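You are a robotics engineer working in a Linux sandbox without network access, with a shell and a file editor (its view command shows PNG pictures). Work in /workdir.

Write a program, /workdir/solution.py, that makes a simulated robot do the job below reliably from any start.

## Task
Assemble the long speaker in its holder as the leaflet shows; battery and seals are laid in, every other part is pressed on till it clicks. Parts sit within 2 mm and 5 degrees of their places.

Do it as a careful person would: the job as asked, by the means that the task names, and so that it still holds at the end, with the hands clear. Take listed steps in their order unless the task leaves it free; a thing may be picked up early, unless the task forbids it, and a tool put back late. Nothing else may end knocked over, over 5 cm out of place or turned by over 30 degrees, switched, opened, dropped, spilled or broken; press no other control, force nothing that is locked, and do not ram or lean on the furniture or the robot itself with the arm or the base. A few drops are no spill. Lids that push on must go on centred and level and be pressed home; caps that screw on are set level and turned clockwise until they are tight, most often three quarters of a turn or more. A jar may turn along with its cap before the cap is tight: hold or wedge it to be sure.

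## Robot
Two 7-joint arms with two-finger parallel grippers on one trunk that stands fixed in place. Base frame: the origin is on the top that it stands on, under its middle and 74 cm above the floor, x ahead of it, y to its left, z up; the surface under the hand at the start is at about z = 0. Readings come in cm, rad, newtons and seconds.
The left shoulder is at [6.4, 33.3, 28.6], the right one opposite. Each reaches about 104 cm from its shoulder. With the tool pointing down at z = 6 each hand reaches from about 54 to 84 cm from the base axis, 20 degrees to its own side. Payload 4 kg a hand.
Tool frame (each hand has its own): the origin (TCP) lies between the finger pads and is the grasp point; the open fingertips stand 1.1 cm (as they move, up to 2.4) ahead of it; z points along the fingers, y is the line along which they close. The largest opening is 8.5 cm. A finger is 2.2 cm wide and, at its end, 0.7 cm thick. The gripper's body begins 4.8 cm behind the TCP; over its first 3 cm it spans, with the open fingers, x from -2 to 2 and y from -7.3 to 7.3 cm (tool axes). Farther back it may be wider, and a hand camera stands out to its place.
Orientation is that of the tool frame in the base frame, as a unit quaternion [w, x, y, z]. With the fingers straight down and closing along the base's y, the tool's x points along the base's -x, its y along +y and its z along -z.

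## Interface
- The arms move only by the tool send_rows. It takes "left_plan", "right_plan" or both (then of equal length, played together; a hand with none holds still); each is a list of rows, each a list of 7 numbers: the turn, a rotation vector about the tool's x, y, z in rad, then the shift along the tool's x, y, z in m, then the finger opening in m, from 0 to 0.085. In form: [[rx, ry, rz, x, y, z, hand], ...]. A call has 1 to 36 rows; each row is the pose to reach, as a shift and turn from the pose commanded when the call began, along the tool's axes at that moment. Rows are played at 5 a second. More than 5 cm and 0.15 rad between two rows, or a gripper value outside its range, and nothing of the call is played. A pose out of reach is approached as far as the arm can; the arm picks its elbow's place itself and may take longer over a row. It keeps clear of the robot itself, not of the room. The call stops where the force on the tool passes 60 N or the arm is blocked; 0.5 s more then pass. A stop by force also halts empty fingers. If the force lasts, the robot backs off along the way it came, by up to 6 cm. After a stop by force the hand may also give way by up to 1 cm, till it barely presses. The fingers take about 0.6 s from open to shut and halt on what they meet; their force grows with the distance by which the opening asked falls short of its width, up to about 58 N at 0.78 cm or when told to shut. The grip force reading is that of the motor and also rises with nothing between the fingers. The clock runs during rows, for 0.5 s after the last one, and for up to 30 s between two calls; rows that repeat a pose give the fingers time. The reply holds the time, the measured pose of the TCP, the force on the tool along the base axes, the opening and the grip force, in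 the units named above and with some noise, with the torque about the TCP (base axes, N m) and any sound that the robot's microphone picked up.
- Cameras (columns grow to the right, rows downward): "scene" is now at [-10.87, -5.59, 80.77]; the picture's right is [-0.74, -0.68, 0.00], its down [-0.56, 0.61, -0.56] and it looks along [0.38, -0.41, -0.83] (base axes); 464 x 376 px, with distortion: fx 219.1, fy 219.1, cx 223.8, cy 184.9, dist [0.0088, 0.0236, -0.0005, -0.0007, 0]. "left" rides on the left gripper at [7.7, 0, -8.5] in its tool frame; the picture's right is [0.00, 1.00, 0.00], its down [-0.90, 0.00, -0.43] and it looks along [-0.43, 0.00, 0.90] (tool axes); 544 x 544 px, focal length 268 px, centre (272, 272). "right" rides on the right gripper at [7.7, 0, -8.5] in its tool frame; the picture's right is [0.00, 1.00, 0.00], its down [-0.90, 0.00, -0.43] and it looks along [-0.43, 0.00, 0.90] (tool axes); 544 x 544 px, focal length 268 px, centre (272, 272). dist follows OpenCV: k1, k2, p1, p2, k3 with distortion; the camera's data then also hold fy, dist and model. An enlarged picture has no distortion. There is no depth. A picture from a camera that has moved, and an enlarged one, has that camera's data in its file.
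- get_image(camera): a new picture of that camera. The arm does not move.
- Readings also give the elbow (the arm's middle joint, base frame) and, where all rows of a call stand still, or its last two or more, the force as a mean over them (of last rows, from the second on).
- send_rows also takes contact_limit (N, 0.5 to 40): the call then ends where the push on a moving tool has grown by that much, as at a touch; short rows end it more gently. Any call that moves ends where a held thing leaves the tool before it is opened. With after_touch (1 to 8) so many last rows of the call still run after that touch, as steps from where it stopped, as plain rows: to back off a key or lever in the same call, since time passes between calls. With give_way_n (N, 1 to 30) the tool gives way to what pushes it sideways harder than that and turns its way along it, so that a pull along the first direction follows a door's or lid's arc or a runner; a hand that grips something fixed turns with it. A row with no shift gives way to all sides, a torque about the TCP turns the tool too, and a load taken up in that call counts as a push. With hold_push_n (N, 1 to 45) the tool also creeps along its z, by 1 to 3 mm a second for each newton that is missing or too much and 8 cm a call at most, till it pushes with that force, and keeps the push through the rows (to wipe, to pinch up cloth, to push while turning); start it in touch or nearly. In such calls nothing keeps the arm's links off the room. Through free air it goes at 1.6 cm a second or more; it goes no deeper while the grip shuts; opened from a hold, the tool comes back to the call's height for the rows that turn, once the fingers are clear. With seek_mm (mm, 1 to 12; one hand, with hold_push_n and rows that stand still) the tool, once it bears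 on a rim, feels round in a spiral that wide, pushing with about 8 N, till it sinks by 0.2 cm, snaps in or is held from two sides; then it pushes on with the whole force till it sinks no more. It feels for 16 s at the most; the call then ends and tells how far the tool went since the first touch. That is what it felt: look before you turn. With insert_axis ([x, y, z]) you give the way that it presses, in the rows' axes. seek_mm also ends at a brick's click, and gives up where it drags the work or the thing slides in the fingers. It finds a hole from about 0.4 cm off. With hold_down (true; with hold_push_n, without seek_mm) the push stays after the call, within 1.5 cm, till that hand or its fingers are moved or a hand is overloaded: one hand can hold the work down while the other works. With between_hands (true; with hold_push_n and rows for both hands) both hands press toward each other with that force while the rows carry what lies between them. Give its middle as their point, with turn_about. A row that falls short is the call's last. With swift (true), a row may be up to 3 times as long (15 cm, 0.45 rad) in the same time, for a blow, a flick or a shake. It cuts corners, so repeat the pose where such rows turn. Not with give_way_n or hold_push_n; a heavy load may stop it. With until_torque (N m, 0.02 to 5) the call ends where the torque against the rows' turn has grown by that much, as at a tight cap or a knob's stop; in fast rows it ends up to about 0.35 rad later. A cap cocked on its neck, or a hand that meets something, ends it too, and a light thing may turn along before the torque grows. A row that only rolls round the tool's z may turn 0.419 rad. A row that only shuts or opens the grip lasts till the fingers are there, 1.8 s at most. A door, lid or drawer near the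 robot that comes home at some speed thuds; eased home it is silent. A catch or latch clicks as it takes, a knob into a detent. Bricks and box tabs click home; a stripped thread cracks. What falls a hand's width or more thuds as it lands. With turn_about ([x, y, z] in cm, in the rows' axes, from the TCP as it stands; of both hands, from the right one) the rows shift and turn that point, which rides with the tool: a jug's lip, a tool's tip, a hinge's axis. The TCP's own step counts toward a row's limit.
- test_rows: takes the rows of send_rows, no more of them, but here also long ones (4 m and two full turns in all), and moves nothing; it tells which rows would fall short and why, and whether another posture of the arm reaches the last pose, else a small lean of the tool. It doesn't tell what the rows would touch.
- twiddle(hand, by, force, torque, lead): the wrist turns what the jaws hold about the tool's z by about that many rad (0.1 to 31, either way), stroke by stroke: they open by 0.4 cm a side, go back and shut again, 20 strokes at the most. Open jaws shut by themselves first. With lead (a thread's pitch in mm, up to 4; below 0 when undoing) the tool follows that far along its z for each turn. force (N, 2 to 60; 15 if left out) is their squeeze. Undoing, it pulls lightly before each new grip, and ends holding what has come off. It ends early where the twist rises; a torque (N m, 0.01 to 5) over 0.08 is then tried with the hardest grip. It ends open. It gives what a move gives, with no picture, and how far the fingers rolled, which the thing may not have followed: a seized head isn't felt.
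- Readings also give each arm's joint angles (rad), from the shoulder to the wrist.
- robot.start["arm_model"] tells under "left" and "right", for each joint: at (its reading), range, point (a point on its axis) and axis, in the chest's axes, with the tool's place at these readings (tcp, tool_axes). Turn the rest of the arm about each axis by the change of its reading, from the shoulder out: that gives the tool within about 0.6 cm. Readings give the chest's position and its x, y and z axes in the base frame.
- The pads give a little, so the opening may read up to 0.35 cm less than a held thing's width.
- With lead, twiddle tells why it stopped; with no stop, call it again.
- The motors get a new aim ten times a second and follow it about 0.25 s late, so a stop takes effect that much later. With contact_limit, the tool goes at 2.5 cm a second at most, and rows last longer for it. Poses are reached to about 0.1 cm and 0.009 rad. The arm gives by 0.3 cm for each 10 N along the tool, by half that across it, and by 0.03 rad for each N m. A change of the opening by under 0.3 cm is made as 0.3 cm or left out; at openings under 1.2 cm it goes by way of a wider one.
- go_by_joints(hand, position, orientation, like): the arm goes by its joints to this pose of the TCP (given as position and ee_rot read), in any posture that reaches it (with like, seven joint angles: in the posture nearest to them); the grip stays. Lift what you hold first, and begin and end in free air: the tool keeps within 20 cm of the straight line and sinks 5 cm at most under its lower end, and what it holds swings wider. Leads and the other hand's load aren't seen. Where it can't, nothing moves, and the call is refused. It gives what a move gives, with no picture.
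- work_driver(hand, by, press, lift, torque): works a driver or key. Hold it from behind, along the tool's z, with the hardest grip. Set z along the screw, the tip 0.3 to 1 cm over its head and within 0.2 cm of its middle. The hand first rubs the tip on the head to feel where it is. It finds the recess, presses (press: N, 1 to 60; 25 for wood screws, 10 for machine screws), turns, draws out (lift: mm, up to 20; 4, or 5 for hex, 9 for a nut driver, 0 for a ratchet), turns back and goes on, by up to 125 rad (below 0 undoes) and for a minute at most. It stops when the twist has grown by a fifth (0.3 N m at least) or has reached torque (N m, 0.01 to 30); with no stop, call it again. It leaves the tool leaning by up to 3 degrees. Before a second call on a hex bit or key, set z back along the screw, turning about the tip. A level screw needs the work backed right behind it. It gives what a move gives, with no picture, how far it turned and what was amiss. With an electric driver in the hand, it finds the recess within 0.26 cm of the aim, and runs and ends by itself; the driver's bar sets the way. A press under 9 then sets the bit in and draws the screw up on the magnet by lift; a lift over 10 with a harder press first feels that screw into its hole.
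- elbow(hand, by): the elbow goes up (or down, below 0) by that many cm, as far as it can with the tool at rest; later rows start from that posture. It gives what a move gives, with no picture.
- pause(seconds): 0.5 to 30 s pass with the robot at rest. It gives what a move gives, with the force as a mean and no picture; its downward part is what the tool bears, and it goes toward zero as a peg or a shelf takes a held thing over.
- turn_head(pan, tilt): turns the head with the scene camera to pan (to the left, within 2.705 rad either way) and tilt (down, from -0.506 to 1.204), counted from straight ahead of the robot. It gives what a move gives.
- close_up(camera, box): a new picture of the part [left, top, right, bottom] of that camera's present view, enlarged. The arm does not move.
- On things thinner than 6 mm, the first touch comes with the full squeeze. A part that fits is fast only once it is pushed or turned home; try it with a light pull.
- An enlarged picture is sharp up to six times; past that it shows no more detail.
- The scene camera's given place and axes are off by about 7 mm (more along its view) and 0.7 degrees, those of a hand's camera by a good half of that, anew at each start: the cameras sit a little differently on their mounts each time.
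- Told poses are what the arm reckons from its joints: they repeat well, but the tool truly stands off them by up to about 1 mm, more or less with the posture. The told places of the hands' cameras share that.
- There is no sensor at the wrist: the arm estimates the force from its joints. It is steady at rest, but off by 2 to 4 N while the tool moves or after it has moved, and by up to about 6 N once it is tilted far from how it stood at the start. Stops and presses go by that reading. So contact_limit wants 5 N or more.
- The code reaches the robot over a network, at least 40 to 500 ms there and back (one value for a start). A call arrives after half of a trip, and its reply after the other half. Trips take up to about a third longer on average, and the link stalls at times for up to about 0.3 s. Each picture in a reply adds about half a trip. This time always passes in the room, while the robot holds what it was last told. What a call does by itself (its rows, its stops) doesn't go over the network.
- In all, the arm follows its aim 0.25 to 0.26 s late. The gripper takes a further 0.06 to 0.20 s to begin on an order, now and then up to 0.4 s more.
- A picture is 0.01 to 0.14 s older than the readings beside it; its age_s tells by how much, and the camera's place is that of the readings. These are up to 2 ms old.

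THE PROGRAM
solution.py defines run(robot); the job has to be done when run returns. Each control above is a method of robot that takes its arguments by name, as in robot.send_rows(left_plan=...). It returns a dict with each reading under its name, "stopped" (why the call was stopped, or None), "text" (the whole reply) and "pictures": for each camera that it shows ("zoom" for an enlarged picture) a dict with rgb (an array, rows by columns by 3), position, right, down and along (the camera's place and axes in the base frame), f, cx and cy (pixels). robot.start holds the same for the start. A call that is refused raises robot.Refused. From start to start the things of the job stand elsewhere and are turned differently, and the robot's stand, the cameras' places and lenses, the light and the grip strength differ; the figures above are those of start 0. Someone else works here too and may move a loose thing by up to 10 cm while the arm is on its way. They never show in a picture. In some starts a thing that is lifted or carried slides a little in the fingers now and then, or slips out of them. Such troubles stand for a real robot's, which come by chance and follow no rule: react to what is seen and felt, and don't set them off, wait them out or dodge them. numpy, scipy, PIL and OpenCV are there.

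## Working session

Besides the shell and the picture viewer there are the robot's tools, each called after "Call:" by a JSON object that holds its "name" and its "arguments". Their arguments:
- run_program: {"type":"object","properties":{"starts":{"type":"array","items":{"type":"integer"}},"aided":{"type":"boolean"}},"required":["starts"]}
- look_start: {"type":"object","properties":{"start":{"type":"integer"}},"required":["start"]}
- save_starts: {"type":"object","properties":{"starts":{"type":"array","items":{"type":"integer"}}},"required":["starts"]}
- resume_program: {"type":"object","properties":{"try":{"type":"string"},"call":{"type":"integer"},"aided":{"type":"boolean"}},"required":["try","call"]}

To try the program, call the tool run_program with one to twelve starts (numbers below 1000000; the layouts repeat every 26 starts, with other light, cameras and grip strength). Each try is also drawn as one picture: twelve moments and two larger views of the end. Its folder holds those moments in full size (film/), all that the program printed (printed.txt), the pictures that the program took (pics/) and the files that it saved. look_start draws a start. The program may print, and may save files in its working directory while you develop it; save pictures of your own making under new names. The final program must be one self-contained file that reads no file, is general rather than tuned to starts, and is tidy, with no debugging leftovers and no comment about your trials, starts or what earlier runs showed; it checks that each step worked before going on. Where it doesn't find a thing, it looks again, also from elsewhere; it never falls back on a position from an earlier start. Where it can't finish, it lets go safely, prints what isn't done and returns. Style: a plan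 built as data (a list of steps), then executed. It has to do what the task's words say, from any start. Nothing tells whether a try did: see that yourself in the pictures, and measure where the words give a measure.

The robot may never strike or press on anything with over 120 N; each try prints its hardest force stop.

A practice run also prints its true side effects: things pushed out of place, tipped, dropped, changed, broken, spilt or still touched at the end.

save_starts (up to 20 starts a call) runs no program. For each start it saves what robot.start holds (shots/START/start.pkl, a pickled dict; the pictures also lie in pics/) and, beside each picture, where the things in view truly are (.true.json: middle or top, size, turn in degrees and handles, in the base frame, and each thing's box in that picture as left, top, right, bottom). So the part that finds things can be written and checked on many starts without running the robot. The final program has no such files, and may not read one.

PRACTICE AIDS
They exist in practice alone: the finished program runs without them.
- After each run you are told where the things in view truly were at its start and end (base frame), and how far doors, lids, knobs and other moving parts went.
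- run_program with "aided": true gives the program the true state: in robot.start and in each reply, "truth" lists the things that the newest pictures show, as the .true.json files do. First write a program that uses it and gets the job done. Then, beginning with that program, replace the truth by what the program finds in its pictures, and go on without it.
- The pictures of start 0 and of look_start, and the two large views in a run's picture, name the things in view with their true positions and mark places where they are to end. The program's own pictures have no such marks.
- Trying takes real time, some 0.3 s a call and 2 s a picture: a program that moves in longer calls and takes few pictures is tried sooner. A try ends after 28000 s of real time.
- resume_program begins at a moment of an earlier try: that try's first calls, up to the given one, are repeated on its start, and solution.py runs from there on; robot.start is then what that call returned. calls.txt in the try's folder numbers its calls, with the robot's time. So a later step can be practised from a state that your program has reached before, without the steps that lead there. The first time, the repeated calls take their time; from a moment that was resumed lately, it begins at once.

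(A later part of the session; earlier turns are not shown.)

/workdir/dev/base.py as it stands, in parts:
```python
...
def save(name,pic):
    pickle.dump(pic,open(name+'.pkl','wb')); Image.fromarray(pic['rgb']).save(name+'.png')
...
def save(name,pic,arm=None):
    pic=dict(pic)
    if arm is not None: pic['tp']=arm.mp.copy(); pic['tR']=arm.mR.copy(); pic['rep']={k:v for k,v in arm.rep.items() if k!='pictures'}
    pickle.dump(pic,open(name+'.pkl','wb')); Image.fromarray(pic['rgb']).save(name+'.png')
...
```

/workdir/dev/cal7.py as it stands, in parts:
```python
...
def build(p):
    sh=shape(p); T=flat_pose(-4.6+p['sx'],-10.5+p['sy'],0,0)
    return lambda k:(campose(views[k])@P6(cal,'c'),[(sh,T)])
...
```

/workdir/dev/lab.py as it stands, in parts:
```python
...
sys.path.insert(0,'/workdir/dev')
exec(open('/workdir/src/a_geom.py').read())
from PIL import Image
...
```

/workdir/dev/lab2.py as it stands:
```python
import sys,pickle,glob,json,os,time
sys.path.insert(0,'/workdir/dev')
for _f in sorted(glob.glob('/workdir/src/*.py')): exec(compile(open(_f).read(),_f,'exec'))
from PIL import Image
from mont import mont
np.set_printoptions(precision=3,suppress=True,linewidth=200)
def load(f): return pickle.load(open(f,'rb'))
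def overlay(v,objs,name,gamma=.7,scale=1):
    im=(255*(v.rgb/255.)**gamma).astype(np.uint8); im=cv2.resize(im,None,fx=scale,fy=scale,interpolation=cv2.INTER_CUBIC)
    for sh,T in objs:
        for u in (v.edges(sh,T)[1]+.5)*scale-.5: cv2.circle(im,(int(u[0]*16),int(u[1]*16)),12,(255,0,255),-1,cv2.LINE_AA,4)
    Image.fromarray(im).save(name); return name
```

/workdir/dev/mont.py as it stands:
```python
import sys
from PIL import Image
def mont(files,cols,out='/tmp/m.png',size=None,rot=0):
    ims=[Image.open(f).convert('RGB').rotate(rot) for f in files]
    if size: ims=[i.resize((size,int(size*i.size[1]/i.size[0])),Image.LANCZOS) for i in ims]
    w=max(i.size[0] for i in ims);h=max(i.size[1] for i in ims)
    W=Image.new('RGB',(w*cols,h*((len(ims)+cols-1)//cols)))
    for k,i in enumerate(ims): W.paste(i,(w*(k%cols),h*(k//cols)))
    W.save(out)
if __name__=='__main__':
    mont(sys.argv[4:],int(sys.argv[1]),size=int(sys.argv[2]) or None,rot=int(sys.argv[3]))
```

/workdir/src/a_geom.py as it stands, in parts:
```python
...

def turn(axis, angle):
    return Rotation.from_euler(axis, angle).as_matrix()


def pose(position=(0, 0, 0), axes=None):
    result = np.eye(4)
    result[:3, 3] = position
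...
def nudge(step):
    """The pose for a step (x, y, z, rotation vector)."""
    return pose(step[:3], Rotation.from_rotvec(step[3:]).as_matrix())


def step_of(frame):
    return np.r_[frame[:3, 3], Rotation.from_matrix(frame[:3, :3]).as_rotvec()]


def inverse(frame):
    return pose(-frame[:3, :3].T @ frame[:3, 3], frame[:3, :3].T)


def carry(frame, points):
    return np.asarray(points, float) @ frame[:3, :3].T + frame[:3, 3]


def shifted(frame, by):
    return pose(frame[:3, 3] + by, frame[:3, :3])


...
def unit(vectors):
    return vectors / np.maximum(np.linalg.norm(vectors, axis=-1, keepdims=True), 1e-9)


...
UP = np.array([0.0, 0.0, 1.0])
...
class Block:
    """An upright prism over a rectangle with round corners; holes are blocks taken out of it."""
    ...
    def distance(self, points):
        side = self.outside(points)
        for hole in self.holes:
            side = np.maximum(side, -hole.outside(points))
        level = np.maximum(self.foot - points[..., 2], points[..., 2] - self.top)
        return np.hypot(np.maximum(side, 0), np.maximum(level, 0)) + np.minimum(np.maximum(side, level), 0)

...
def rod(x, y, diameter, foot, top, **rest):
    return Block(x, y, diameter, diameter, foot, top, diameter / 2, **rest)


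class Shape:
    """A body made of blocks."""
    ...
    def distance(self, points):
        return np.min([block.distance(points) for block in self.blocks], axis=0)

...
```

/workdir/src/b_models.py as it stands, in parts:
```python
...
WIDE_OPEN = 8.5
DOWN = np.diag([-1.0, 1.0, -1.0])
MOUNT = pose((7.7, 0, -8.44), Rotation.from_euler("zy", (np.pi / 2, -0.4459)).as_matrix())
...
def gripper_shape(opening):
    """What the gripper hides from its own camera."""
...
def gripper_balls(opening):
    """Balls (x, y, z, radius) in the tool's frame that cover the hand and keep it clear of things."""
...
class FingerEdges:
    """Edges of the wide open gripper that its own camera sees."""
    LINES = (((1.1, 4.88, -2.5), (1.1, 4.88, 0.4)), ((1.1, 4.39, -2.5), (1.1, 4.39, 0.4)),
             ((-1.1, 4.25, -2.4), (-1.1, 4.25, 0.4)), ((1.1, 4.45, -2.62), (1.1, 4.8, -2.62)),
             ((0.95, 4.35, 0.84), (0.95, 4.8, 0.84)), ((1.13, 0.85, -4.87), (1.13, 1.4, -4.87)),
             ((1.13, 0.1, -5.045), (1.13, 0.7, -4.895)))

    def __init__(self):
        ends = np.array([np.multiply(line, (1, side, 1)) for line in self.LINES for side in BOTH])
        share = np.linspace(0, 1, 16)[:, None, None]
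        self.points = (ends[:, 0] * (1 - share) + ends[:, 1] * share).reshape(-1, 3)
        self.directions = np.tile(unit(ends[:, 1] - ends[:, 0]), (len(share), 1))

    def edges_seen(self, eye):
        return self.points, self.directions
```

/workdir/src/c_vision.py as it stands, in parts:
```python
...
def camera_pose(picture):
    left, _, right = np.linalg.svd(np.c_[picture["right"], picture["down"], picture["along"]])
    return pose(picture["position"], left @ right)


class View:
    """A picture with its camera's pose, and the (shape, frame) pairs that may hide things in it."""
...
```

View /tmp/m.png

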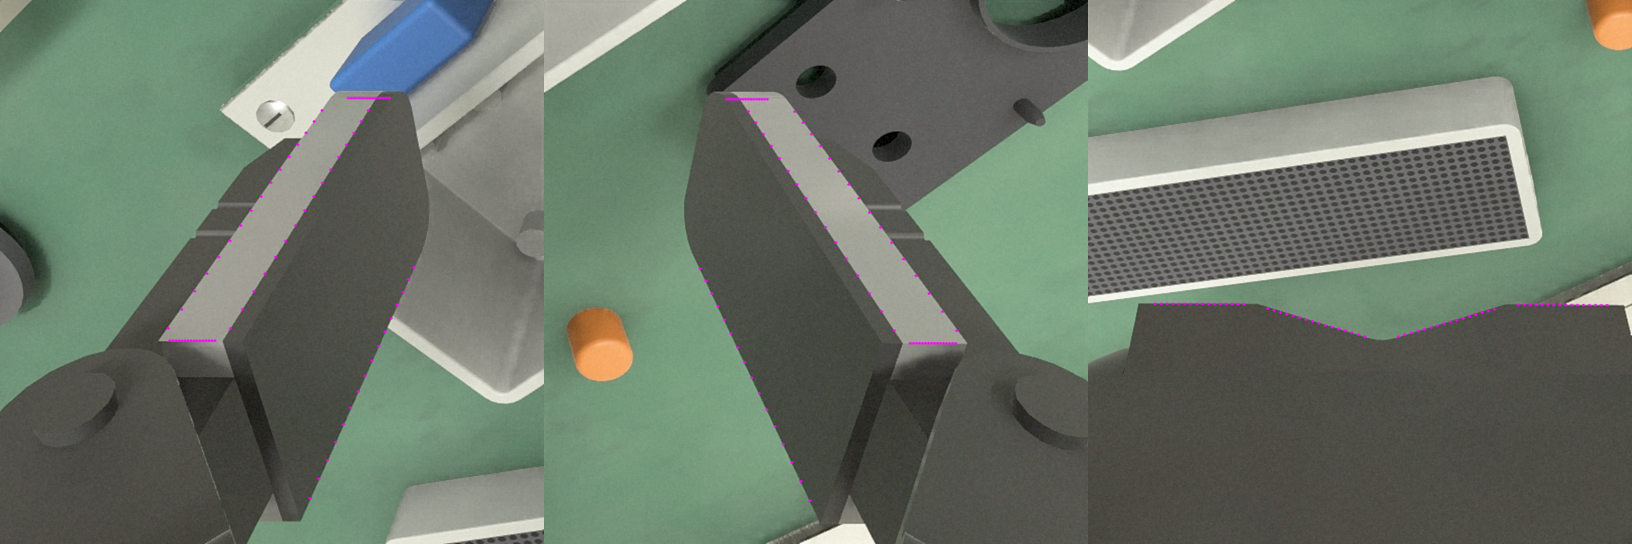

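```bash
cd /workdir && sed -i 's/((0.95, 4.35, 0.84), (0.95, 4.8, 0.84))/((0.95, 4.4, 0.94), (0.95, 4.8, 0.94))/' src/b_models.py && cat > src/d_arms.py <<'E'


# ---------------------------------------------------------------- the arms

UPPER_ARM, FOREARM, WRIST_TO_TOOL = 42.08, 31.43, 30.95
SHOULDER = {"left": np.array([6.0, 33.0, 28.58]), "right": np.array([6.0, -33.0, 28.58])}
JOINT_SIGNS = {"left": np.array([-1, 1, 1, 1, 1, 1, 1]), "right": np.array([1, 1, -1, 1, -1, 1, -1])}
JOINT_LOW = np.array([-2.6, -0.6, 0, 0.3, -2.0, 0.2, -2.85])
JOINT_HIGH = np.array([2.6, 1.6, 0, 2.5, 2.0, 1.95, 2.85])
HALF_TURN = np.diag([-1.0, -1.0, 1.0])


class Trouble(Exception):
    """A step did not go as it should."""


def joints_for(side, tool):
    """The joint angles for a tool pose, with the elbow up, or None where it is too far."""
    wrist = tool[:3, 3] - WRIST_TO_TOOL * tool[:3, 2] - SHOULDER[side]
    bend = (wrist @ wrist - UPPER_ARM ** 2 - FOREARM ** 2) / (2 * UPPER_ARM * FOREARM)
    if abs(bend) > 1:
        return None
    elbow, swing = np.arccos(bend), np.arctan2(wrist[1], wrist[0])
    lift = np.arctan2(np.hypot(*wrist[:2]), wrist[2]) - np.arctan2(FOREARM * np.sin(elbow), UPPER_ARM + FOREARM * bend)
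    rest = (turn("z", swing) @ turn("y", lift + elbow)).T @ tool[:3, :3] @ HALF_TURN
    return np.array([swing, lift, 0, elbow, np.arctan2(rest[1, 2], rest[0, 2]), np.arccos(np.clip(rest[2, 2], -1, 1)),
                     np.arctan2(rest[2, 1], -rest[2, 0])])


def tool_at(side, joints):
    swing, lift, _, elbow = joints[:4]
    upper, fore = turn("z", swing) @ turn("y", lift), turn("z", swing) @ turn("y", lift + elbow)
    axes = fore @ turn("z", joints[4]) @ turn("y", joints[5]) @ turn("z", joints[6]) @ HALF_TURN
    return pose(SHOULDER[side] + UPPER_ARM * upper[:, 2] + FOREARM * fore[:, 2] + WRIST_TO_TOOL * axes[:, 2], axes)


def reaches(side, tool, count=7):
    joints = joints_for(side, tool)
    return joints is not None and ((JOINT_LOW <= joints) & (joints <= JOINT_HIGH))[:count].all()


def between(start, end, stride, swing=0.12):
    """Poses along the straight way from start to end, the end among them."""
    step = step_of(inverse(start) @ end)
    count = int(max(np.linalg.norm(step[:3]) / stride, np.linalg.norm(step[3:]) / swing)) + 1
    return [start @ nudge(step * (k + 1) / count) for k in range(count)]


class Hand:
    """One arm with its gripper and camera."""

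    def __init__(self, robot, side):
        self.robot, self.side = robot, side
        self.mount_error, self.offset = None, np.zeros(3)
        self.opening, self.sounds = WIDE_OPEN, ""
        self.read(robot.start)
        self.aim = self.reading

    @property
    def pose(self):
        return shifted(self.reading, self.offset)

    def read(self, reply):
        axes = Rotation.from_quat(np.roll(reply[self.side + "_ee_rot"], -1)).as_matrix()
        self.reading = pose(reply[self.side + "_position"], axes)
        self.force = np.array(reply[self.side + "_wrist_force"])
        self.width = reply[self.side + "_width"]
        self.roll = reply[self.side + "_joint angles"][6] * JOINT_SIGNS[self.side][6]
        self.reply = reply

    def play(self, poses, **options):
        """Sends the tool through the poses in one call; tells why it was stopped, if it was."""
        goals = [shifted(goal, -self.offset) for goal in poses]
        steps = [step_of(inverse(self.aim) @ goal) for goal in goals]
        rows = [[*step[3:].tolist(), *(step[:3] / 100).tolist(), self.opening / 100] for step in steps]
        self.read(self.robot.send_rows(**{self.side + "_plan": rows}, **options))
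        lag = self.reading[:3, 3] - goals[-1][:3, 3]
        if self.reply["stopped"] or "hold_push_n" in options or np.linalg.norm(lag) > 0.4:
            self.aim = shifted(self.reading, -GIVE * self.force)
        elif np.linalg.norm(self.force) < 5:
            self.aim = shifted(pose(goals[-1][:3, 3], self.reading[:3, :3]), 0.35 * lag)
        else:
            self.aim = goals[-1]
        return self.reply["stopped"]

    def follow(self, waypoints, stride=3.0, **options):
        """Sends the tool along straight lines; a repeated waypoint is a rest."""
        poses = [shifted(self.aim, self.offset)]
        for waypoint in waypoints:
            poses += between(poses[-1], waypoint, stride)
        for first in range(1, len(poses), 22):
            stopped = self.play(poses[first:first + 22], **options)
            if stopped:
                return stopped
        return None

    def go(self, *waypoints, stride=3.0, **options):
        """A move that has to arrive."""
        stopped = self.follow([*waypoints, waypoints[-1]], stride, **options)
        if stopped or np.linalg.norm(self.pose[:3, 3] - waypoints[-1][:3, 3]) > 0.6:
            raise Trouble(f"the {self.side} hand did not arrive: {stopped or 'it fell short'}")

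    def rise(self, height, stride=1.5):
        self.go(shifted(self.pose, height * UP), stride=stride)

    def set_opening(self, opening):
        self.opening = float(np.clip(opening, 0, WIDE_OPEN))
        self.play([shifted(self.aim, self.offset)] * 2)

    def picture(self, box=None):
        if box is None:
            return self.robot.get_image(camera=self.side)["pictures"][self.side]
        return self.robot.close_up(camera=self.side, box=[float(edge) for edge in box])["pictures"]["zoom"]

    def box_round(self, points):
        """The square part of the camera's view that holds the points."""
        seen = carry(inverse(self.pose @ MOUNT @ self.mount_error), points)
        pixels = np.clip(272 + 267.9 * seen[:, :2] / np.maximum(seen[:, 2:], 1), 0, 544)
        half = np.clip(np.ptp(pixels, axis=0).max() / 2 + 8, 46, 272)
        middle = np.clip((pixels.min(0) + pixels.max(0)) / 2, half, 544 - half)
        return np.r_[middle - half, middle + half]

    def look(self, points=None):
        """A view of the points, or the camera's whole view."""
        picture = self.picture(None if points is None else self.box_round(points))
        camera = camera_pose(picture)
        tool = camera @ inverse(MOUNT)
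        self.offset = tool[:3, 3] - self.reading[:3, 3]
        return View(picture, camera @ self.mount_error, [(gripper_shape(round(self.width, 1)), tool)])

    def calibrate(self):
        """Finds how the camera really sits, from the edges of the open fingers."""
        boxes = ((40, 270, 230, 460), (314, 270, 504, 460), (182, 364, 362, 544))
        views = [View(self.picture(box), MOUNT) for box in boxes]
        guesses = [pose(MOUNT[:3, :3] @ (x, y, z)) for x in (-0.5, 0, 0.5) for y in (-0.5, 0, 0.5) for z in (-0.6, 0, 0.6)]
        fits = [fit(views, FingerEdges(), guess, [0.5] * 3 + [0.006] * 3, MOUNT, 0.3) for guess in guesses]
        best = max(fits, key=lambda found: found.match)
        if best.match < 0.5:
            raise Trouble(f"the {self.side} camera does not see its fingers well")
        self.mount_error = inverse(best.frame @ MOUNT) @ MOUNT
E
sed -i 's/^HALF_TURN = .*/&\nGIVE = np.array([0.015, 0.015, 0.03])/' src/d_arms.py
python - <<'E'
s=open('/workdir/src/a_geom.py').read()
s=s.replace('''def turn(axis, angle):
    return Rotation.from_euler(axis, angle).as_matrix()
''','''def turn(axis, angle):
    cos, sin = np.cos(angle), np.sin(angle)
    if axis == "y":
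        return np.array([[cos, 0, sin], [0, 1, 0], [-sin, 0, cos]])
    return np.array([[cos, -sin, 0], [sin, cos, 0], [0, 0, 1]])
''')
open('/workdir/src/a_geom.py','w').write(s)
E
cat > src/e_room.py <<'E'


# ---------------------------------------------------------------- keeping clear of things

ROBOT = Shape(5.0, *(rod(x, y, 10.4, 0, 34, edges="") for x, y, _ in SHOULDER.values()),
              rod(0, 0, 13, 0, 3, edges="top"), Block(-1, 0, 10, 8, 0, 70, edges=""))


def clearance(balls, things):
    """The least distance from the balls (x, y, z, radius) to any of the (shape, frame) pairs, up to 3 cm."""
    least = 3.0
    for shape, frame in things:
        centres = carry(inverse(frame), balls[:, :3])
        near = np.maximum(shape.low - centres, centres - shape.high).max(1) < balls[:, 3] + least
        if near.any():
            least = min(least, (shape.distance(centres[near]) - balls[near, 3]).min())
    return least


def placed(frame, balls):
    return np.c_[carry(frame, balls[:, :3]), balls[:, 3]]


def balls_of(shape):
    """Points all over a shape's bounding box, as balls."""
    axes = [np.linspace(low, high, int((high - low) / 1.5) + 2) for low, high in zip(shape.low, shape.high)]
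    points = np.stack(np.meshgrid(*axes), axis=-1).reshape(-1, 3)
    return np.c_[points, np.zeros(len(points))]


def route(hand, goal, balls, things, floor):
    """Waypoints that take the hand to the goal: up, across as low as is safe, and down."""
    start, end = joints_for(hand.side, hand.pose), joints_for(hand.side, goal)
    start[6] += 2 * np.pi * round((hand.roll - start[6]) / (2 * np.pi))
    way = [tool_at(hand.side, start + (end - start) * share) for share in np.linspace(0, 1, 200)]
    lengths = np.cumsum([0] + [np.abs(step_of(inverse(a) @ b) / (2, 2, 2, 0.1, 0.1, 0.1)).max() for a, b in zip(way, way[1:])])
    way = [way[k] for k in np.searchsorted(lengths, np.linspace(0, lengths[-1], int(lengths[-1]) + 2)).clip(0, 199)]
    lows = np.linspace(hand.pose[2, 3], goal[2, 3], len(way)).clip(max=goal[2, 3]) if hand.opening == WIDE_OPEN else [0] * len(way)
    heights = []
    for tool, low in zip(way, lows):
        lowest = (carry(tool, balls[:, :3])[:, 2] - balls[:, 3]).min() - tool[2, 3]
        for height in np.arange(max(floor - lowest, low), 50, 0.7):
            there = shifted(tool, (height - tool[2, 3]) * UP)
            if reaches(hand.side, there, 6) and clearance(placed(there, balls), things) > 1.0:
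                break
        else:
            raise Trouble(f"no way for the {hand.side} hand")
        heights.append(height)
    heights = [max(heights[max(k - 2, 0):k + 3]) for k in range(len(way))]
    way = [shifted(tool, (height - tool[2, 3]) * UP) for tool, height in zip(way, heights)]
    return [way[0], *way, way[-1], goal]
E
cat > dev/build.sh <<'E'
#!/bin/bash
# build.sh [extra dev files]: concatenates src + extras into solution.py
cd /workdir; cat src/*.py "$@" > solution.py; python -m py_compile solution.py && wc -l solution.py
E
chmod +x dev/build.sh
cat > dev/x1.py <<'E'

import pickle, time
def keep(name,view,**kw):
    pickle.dump(dict(rgb=view.rgb,camera=view.camera,f=view.focal,c=view.centre+.5,tool=view.hiders[0][1] if view.hiders else None,**kw),open(name+'.pkl','wb'))
def lookpose(side,eye,yaw,tilt):
    R=turn('z',yaw)@DOWN@turn('y',tilt)
    return pose(np.array(eye)-R@MOUNT[:3,3],R)
def run(robot):
    L,R=Hand(robot,'left'),Hand(robot,'right')
    things=[(ROBOT,np.eye(4))]
    t=time.time()
    def travel(h,goal):
        way=route(h,goal,gripper_balls(8.5),things,27)
        h.go(*way); print(h.side,len(way),np.round(h.pose[:3,3]-goal[:3,3],2),h.reply[h.side+'_joint angles'],np.round(joints_for(h.side,goal)*JOINT_SIGNS[h.side],2),h.reply['clock'],round(time.time()-t))
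    travel(L,pose((14,61,42),turn('z',np.pi*1.25)@DOWN))
    travel(R,lookpose('right',(30,-25,55),np.pi,.2))
    for h in (R,L):
        pics=[h.picture(b) for b in ((40, 270, 230, 460), (314, 270, 504, 460), (182, 364, 362, 544))]
        pickle.dump(pics,open(f'cal_{h.side}.pkl','wb'))
        it=iter(pics); h.picture=lambda box=None: next(it)
        try: h.calibrate(); print(h.side,np.round(step_of(h.mount_error),3),round(time.time()-t))
        except Trouble as e: print(e); h.mount_error=np.eye(4)
        del h.picture
    keep('first',R.look())
    r=robot.get_image(camera='right'); truth={}
    sh=[x for x in r['truth'] if x['name']=='long grey shell'] or [x for x in robot.start['truth'] if x['name']=='long grey shell']
    c=np.array(sh[0]['centre']) if sh else np.array([19,10,0]); print('shell',c)
    n=0
    for dx,dy in ((14,16),(14,-9),(14,-34),(-14,-34),(-14,-9),(-14,16)):
        best=None
        for yaw in np.arange(12)*np.pi/6:
            for tilt in (0,.22,.45):
              for ex,ey in ((0,0),(5,0),(-5,0),(0,5),(0,-5),(8,8),(8,-8),(10,0),(0,12),(0,-12),(16,0)):
                g=lookpose('right',(c[0]+dx+ex,c[1]+dy+ey,42),yaw,tilt)
                if not reaches('right',g) or clearance(placed(g,gripper_balls(8.5)),things)<2.5: continue
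                q=carry(inverse(g@MOUNT),[c[0]+dx,c[1]+dy,0]); q=q[:2]/q[2]
                cost=np.hypot(ex,ey)/5+5*np.hypot(q[0],q[1]+.35)+.3*np.abs(joints_for('right',g)-joints_for('right',R.pose)).max()
                if best is None or cost<best[0]: best=(cost,g)
        if best is None: print('no view',dx,dy); continue
        try: travel(R,best[1])
        except Trouble as e: print(e); continue
        g=R.robot.get_image; last=[]
        def gi(**k): last.append(g(**k)); return last[-1]
        pic=gi(camera='right'); R.picture=lambda box=None: pic['pictures']['right']
        keep(f'over{n}',R.look(),truth=pic['truth']); del R.picture; n+=1
E
dev/build.sh dev/x1.py
```

```text
701 solution.py
```

Call:
{"name": "run_program", "arguments": {"starts": [0,16], "aided": true}}

```text
start 0: the program ran to its end; ended at 53 s after 23 calls; force stops 0; side effects: none; picture: runs/012_start0/film.png
truly, at the start (base frame, cm): battery pack middle [18.1, -35.7, 0.8], turned 154.0 degrees; orange seal middle [54.3, -66.3, 0.2], turned 139.0 degrees; orange seal middle [11.0, -50.4, 0.2], turned -78.0 degrees; white battery clip middle [12.6, -14.9, 0.7], turned 142.0 degrees; circuit board middle [46.4, -16.5, 2.2], turned -94.0 degrees; red wireless module middle [31.6, -17.5, 0.5], turned -157.0 degrees; black baffle middle [40.6, -36.5, 0.9], turned 77.0 degrees; bar driver middle [33.9, -59.8, 1.3], turned -93.0 degrees; bar driver middle [19.0, -45.7, 1.3], turned 37.0 degrees; silver bass disc middle [22.9, -72.0, 0.8], turned 161.0 degrees; ribbed volume knob middle [15.5, -78.4, 0.8], turned -88.0 degrees; orange power button middle [20.8, -59.7, 0.6], turned 5.0 degrees; long grille middle [42.8, -56.8, 0.8], turned -88.0 degrees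; header card middle [36.5, -8.8, 7.4], turned -180.0 degrees; long divider middle [36.5, -5.6, 2.1], turned -180.0 degrees; short divider middle [43.6, 0.8, 2.1], turned -180.0 degrees
truly, at the end (base frame, cm): battery pack middle [18.1, -35.7, 0.8], turned 154.0 degrees; orange seal middle [54.3, -66.3, 0.2], turned 139.0 degrees; white battery clip middle [12.6, -14.9, 0.7], turned 142.0 degrees; circuit board middle [46.4, -16.5, 2.2], turned -94.0 degrees; red wireless module middle [31.6, -17.5, 0.5], turned -157.0 degrees; black baffle middle [40.6, -36.5, 0.9], turned 77.0 degrees; bar driver middle [33.9, -59.8, 1.3], turned -93.0 degrees; bar driver middle [19.0, -45.7, 1.3], turned 37.0 degrees; long grille middle [42.8, -56.8, 0.8], turned -88.0 degrees
left 49 [0.1  0.06 0.07] [-0.033, -0.169, 1.056, 1.566, 0.154, 1.667, 0.311] [-1.29 -0.05  0.    1.55  0.    1.65  0.51] 13.0 6
right 36 [ 0.1  -0.01  0.04] [-0.41, -0.469, -0.394, 1.689, -0.187, 1.684, -0.007] [ 0.59 -0.39 -0.    1.7   0.11  1.66 -0.57] 22.1 10
right [ 0.352  0.012  0.441 -0.    -0.002  0.004] 13
left [-0.065 -0.181  0.553  0.004 -0.003  0.004] 16
shell [19 10  0]
right 24 [ 0.02 -0.07 -0.01] [0.688, 0.723, -1.059, 1.108, 0.728, 1.426, -0.541] [ 1.16  0.53 -0.    1.13  0.03  1.27 -0.12] 35.0 21
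right 14 [ 0.11 -0.05 -0.07] [0.077, 0.309, -1.183, 1.602, 0.29, 1.426, -0.759] [ 0.98  0.13 -0.    1.63 -0.    1.39 -0.45] 39.3 24
right 15 [-0.02 -0.02 -0.05] [-0.452, -0.436, -0.555, 2.084, -0.222, 1.218, -0.033] [ 0.55 -0.33 -0.    2.1   0.12  1.19 -0.59] 43.9 27
right 20 [ 0.02 -0.02  0.01] [0.103, -0.967, -0.363, 2.079, -0.323, 1.977, -0.45] [ 2.34 -0.46 -0.    2.09 -0.    1.52 -2.34] 49.4 30
the right hand did not arrive: stopped in row 7 (right hand): the arm was blocked (upper arm on something outside); the commanded pose is now the measured one
no way for the right hand

start 16: the program ran to its end; ended at 46 s after 23 calls; force stops 0; side effects: none; picture: runs/012_start16/film.png
truly, at the start (base frame, cm): battery pack middle [4.3, 21.7, 0.8], turned -176.0 degrees; orange seal middle [23.1, -17.0, 0.2], turned 167.0 degrees; orange seal middle [18.6, -31.1, 0.2], turned 177.0 degrees; white battery clip middle [18.9, 26.0, 0.7], turned -34.0 degrees; circuit board middle [7.9, 9.9, 2.2], turned -152.0 degrees; red wireless module middle [10.5, 21.9, 0.5], turned -153.0 degrees; black baffle middle [28.0, 23.6, 0.9], turned -80.0 degrees; bar driver middle [-4.6, -10.5, 1.3], turned 37.0 degrees; bar driver middle [4.1, -14.9, 1.3], turned 136.0 degrees; silver bass disc middle [12.9, -10.5, 0.8], turned -4.0 degrees; ribbed volume knob middle [37.1, -22.3, 0.8], turned 103.0 degrees; orange power button middle [31.9, 8.0, 0.6], turned 32.0 degrees; long grille middle [31.4, -3.9, 0.8], turned -118.0 degrees; leaflet middle [51.9, 14.4, 13.3], turned -90.0 degrees; header card middle [26.5, 41.2, 7.4], turned -180.0 degrees; long grey shell middle [19.0, 10.0, 2.8], turned -90.0 degrees
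truly, at the end (base frame, cm): battery pack middle [4.3, 21.7, 0.8], turned -176.0 degrees; orange seal middle [23.1, -17.0, 0.2], turned 167.0 degrees; orange seal middle [18.6, -31.1, 0.2], turned 177.0 degrees; white battery clip middle [18.9, 26.0, 0.7], turned -34.0 degrees; circuit board middle [7.9, 9.9, 2.2], turned -152.0 degrees; red wireless module middle [10.5, 21.9, 0.5], turned -153.0 degrees; black baffle middle [28.0, 23.6, 0.9], turned -80.0 degrees; bar driver middle [-4.6, -10.5, 1.3], turned 37.0 degrees; bar driver middle [4.1, -14.9, 1.3], turned 136.0 degrees; silver bass disc middle [12.9, -10.5, 0.8], turned -4.0 degrees; ribbed volume knob middle [37.1, -22.3, 0.8], turned 103.0 degrees; orange power button middle [31.9, 8.0, 0.6], turned 32.0 degrees; long grille middle [31.4, -3.9, 0.8], turned -118.0 degrees; long grey shell middle [19.0, 10.0, 2.8], turned -90.0 degrees; short divider middle [19.4, 50.8, 2.1], turned -180.0 degrees; header card middle [26.5, 41.2, 7.4], turned -180.0 degrees
left 28 [0.01 0.03 0.02] [-0.431, -0.106, 0.763, 1.571, 0.079, 1.646, 0.412] [-1.29 -0.05  0.    1.55  0.    1.65  0.51] 7.2 3
right 36 [ 0.08 -0.03  0.06] [0.768, -0.393, 0.084, 1.702, 0.164, 1.676, -0.656] [ 0.59 -0.39 -0.    1.7   0.11  1.66 -0.57] 16.1 8
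right [-0.141  0.294  0.545  0.002 -0.001 -0.002] 10
left [ 0.186  0.302  0.756  0.004 -0.003  0.001] 13
shell [19.  10.   2.8]
right 24 [ 0.    0.03 -0.01] [1.114, 0.536, -0.089, 1.115, 0.082, 1.278, -0.161] [ 1.16  0.53 -0.    1.13  0.03  1.27 -0.12] 27.7 18
right 14 [ 0.09 -0.02 -0.03] [0.97, 0.133, -0.007, 1.623, 0.003, 1.386, -0.454] [ 0.98  0.13 -0.    1.63 -0.    1.39 -0.45] 31.8 20
right 15 [ 0.07 -0.01 -0.1 ] [0.771, -0.339, 0.143, 2.103, 0.188, 1.199, -0.686] [ 0.55 -0.33 -0.    2.1   0.12  1.19 -0.59] 36.1 23
right 20 [ 0.11 -0.06  0.07] [0.951, -0.665, -0.461, 2.075, -0.279, 1.676, -1.351] [ 2.34 -0.46 -0.    2.09 -0.    1.52 -2.34] 41.5 26
right 15 [ 0.01 -0.01  0.04] [1.319, -0.597, -0.457, 2.251, 0.033, 1.089, -0.721] [ 2.47 -0.46 -0.    2.27  0.46  1.29 -1.54] 45.8 28
no way for the right hand
```

```bash
cd /workdir && ls runs/012_start0/film; python - <<'E'
import sys; sys.path.insert(0,'dev')
from lab2 import *
fs=sorted(glob.glob('runs/012_start0/film/*'))
out=[fs[-3]]
for n in ('012_start0/first','012_start16/first','012_start16/over1','012_start16/over3','012_start16/over4'):
    Image.fromarray(load(f'runs/{n}.pkl')['rgb']).save(f'/tmp/o{len(out)}.png'); out.append(f'/tmp/o{len(out)}.png')
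mont(out,3,size=544)
E
```

```text
00_0s.png
01_5s.png
02_5s.png
03_11s.png
04_18s.png
05_25s.png
06_25s.png
07_33s.png
08_39s.png
09_49s.png
10_49s.png
11_53s.png
```

View /tmp/m.png

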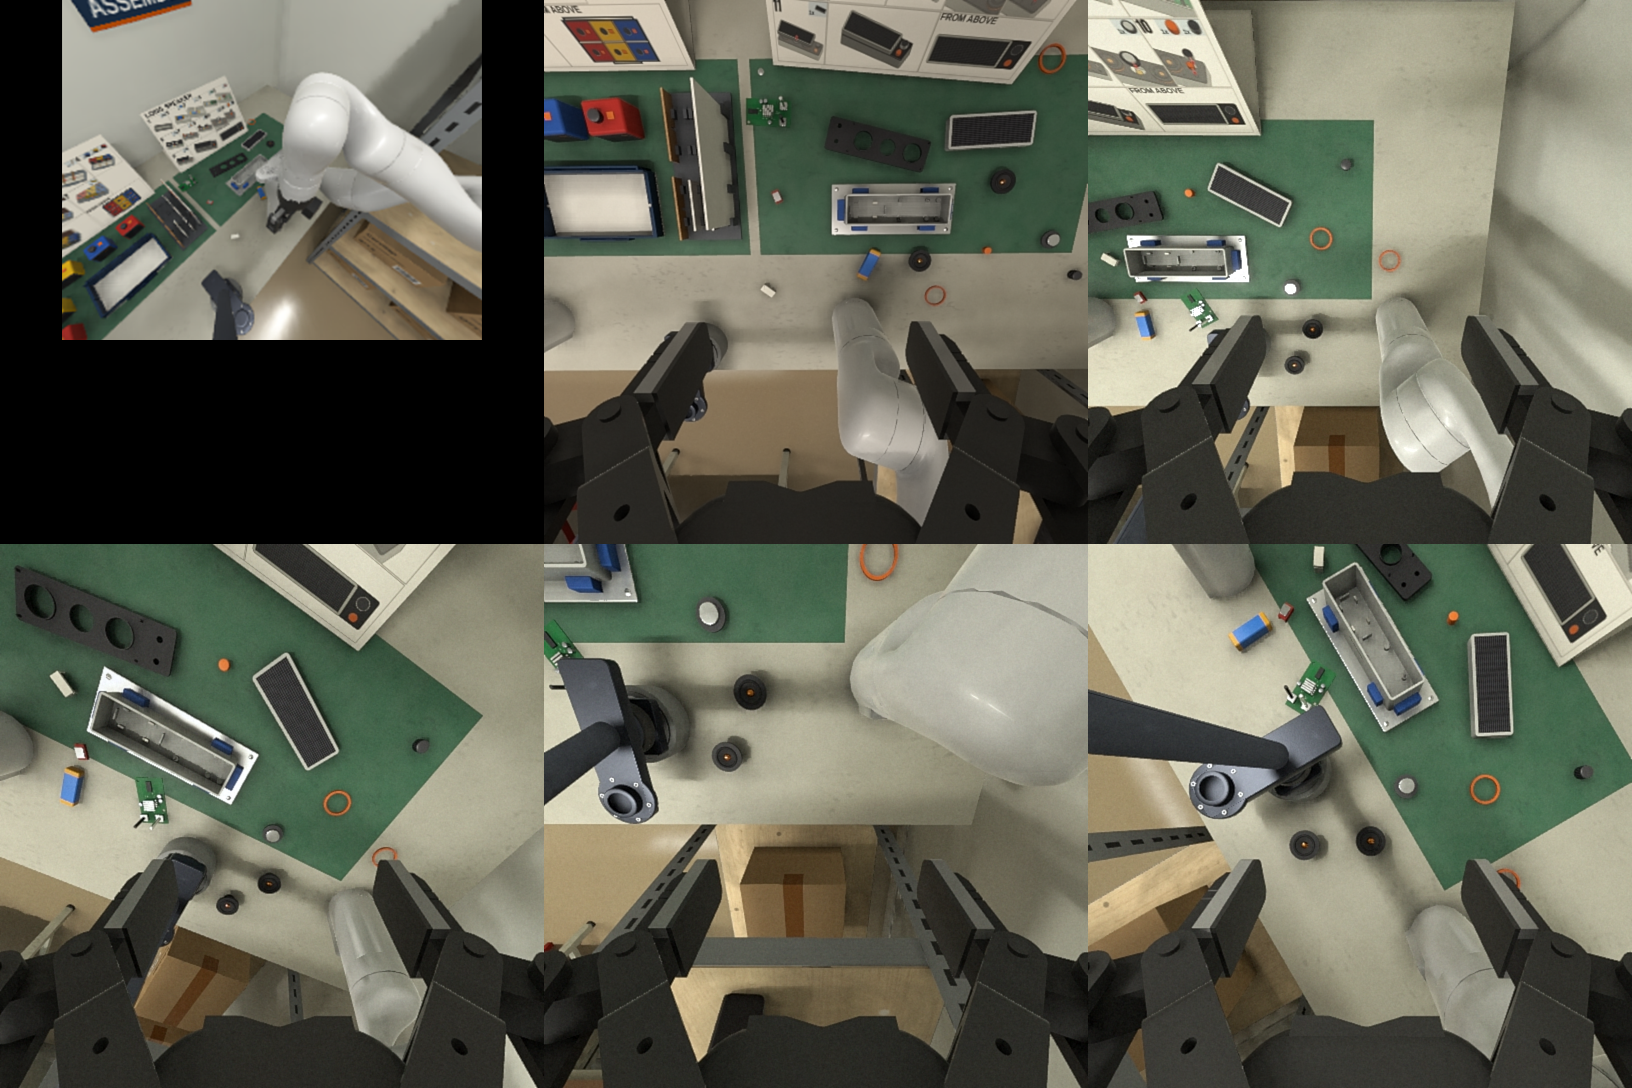

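```bash
cd /workdir && cat >> dev/lab2.py <<'E'
def kept(f):
    d=load(f); v=View(dict(rgb=d['rgb'],f=d['f'],cx=d['c'][0],cy=d['c'][1]),d['camera'],[(gripper_shape(round(d.get('width',8.5),1)),d['tool'])] if d.get('tool') is not None else []); v.d=d; return v
def ray(v,u): return v.camera[:3,:3]@np.r_[(np.array(u)-v.centre)/v.focal,1]
def ground(v,u,z=0): r=ray(v,u); return v.eye+r*(z-v.eye[2])/r[2]
def tri(*vu):
    A=0;b=0
    for v,u in vu: r=unit(ray(v,u)); M=np.eye(3)-np.outer(r,r); A=A+M; b=b+M@v.eye
    return np.linalg.solve(A,b)
E
python - <<'E'
import sys; sys.path.insert(0,'dev')
from lab2 import *
f0=kept('runs/012_start0/first.pkl'); f=kept('runs/012_start16/first.pkl'); o1=kept('runs/012_start16/over1.pkl'); o3=kept('runs/012_start16/over3.pkl'); o4=kept('runs/012_start16/over4.pkl')
print('front edge',ground(f0,(250,370))-(29,-40,0),ground(f,(220,406))-(19,10,0),'right edge',ground(f,(418,80))-(19,10,0),ground(f,(392,300))-(19,10,0),'back',ground(f,(300,1))-(19,10,0))
print('mat',ground(f,(285,120))-(19,10,0),ground(f,(283,298))-(19,10,0),ground(f0,(207,60))-(29,-40,0),ground(f0,(215,254))-(29,-40,0))
print('tray',ground(f0,(197,239))-(29,-40,0),ground(f0,(188,93))-(29,-40,0))
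print('bracket',tri((o3,(20,115)),(o4,(229,163))),tri((o3,(70,117)),(o4,(253,198))),tri((o3,(78,258)),(o4,(125,243))),'post foot',tri((o3,(65,194)),(o4,(193,213))))
print('base',ground(o3,(146,180)),ground(o3,(146,180),5))
print(o3.eye,o4.eye)
for v,n in ((o3,'a'),(o4,'b')): Image.fromarray(v.rgb).save(f'/tmp/{n}.png')
mont(['/tmp/a.png','/tmp/b.png','runs/012_start0/film/10_49s.png','runs/012_start0/film/11_53s.png'],2,size=700)
E
grep -n "elbow" runs/012_start0/calls.txt | tail -3; tail -4 runs/012_start0/calls.txt | cut -c1-300
```

```text
front edge [-36.039  20.183   0.   ] [-36.051 -22.842   0.   ] right edge [ 32.431 -61.119   0.   ] [ -9.137 -61.082   0.   ] back [ 43.965 -39.7    -0.   ]
mat [ 25.877 -37.454   0.   ] [ -8.734 -37.553   0.   ] [25.768 26.123  0.   ] [-8.798 26.715  0.   ]
tray [-5.672 30.215  0.   ] [20.676 29.889  0.   ]
bracket [7.101 3.021 8.806] [ 7.23  -2.058  8.484] [-8.202  0.198 10.952] post foot [-0.088 -0.787 11.014]
base [-0.253 -5.179  0.   ] [ 0.326 -7.423  5.   ]
[  4.58  -23.91   41.725] [  4.848 -11.212  41.466]
20 44.2 s get_image
21 49.4 s send_rows
22 49.7 s get_image
23 52.8 s send_rows
```

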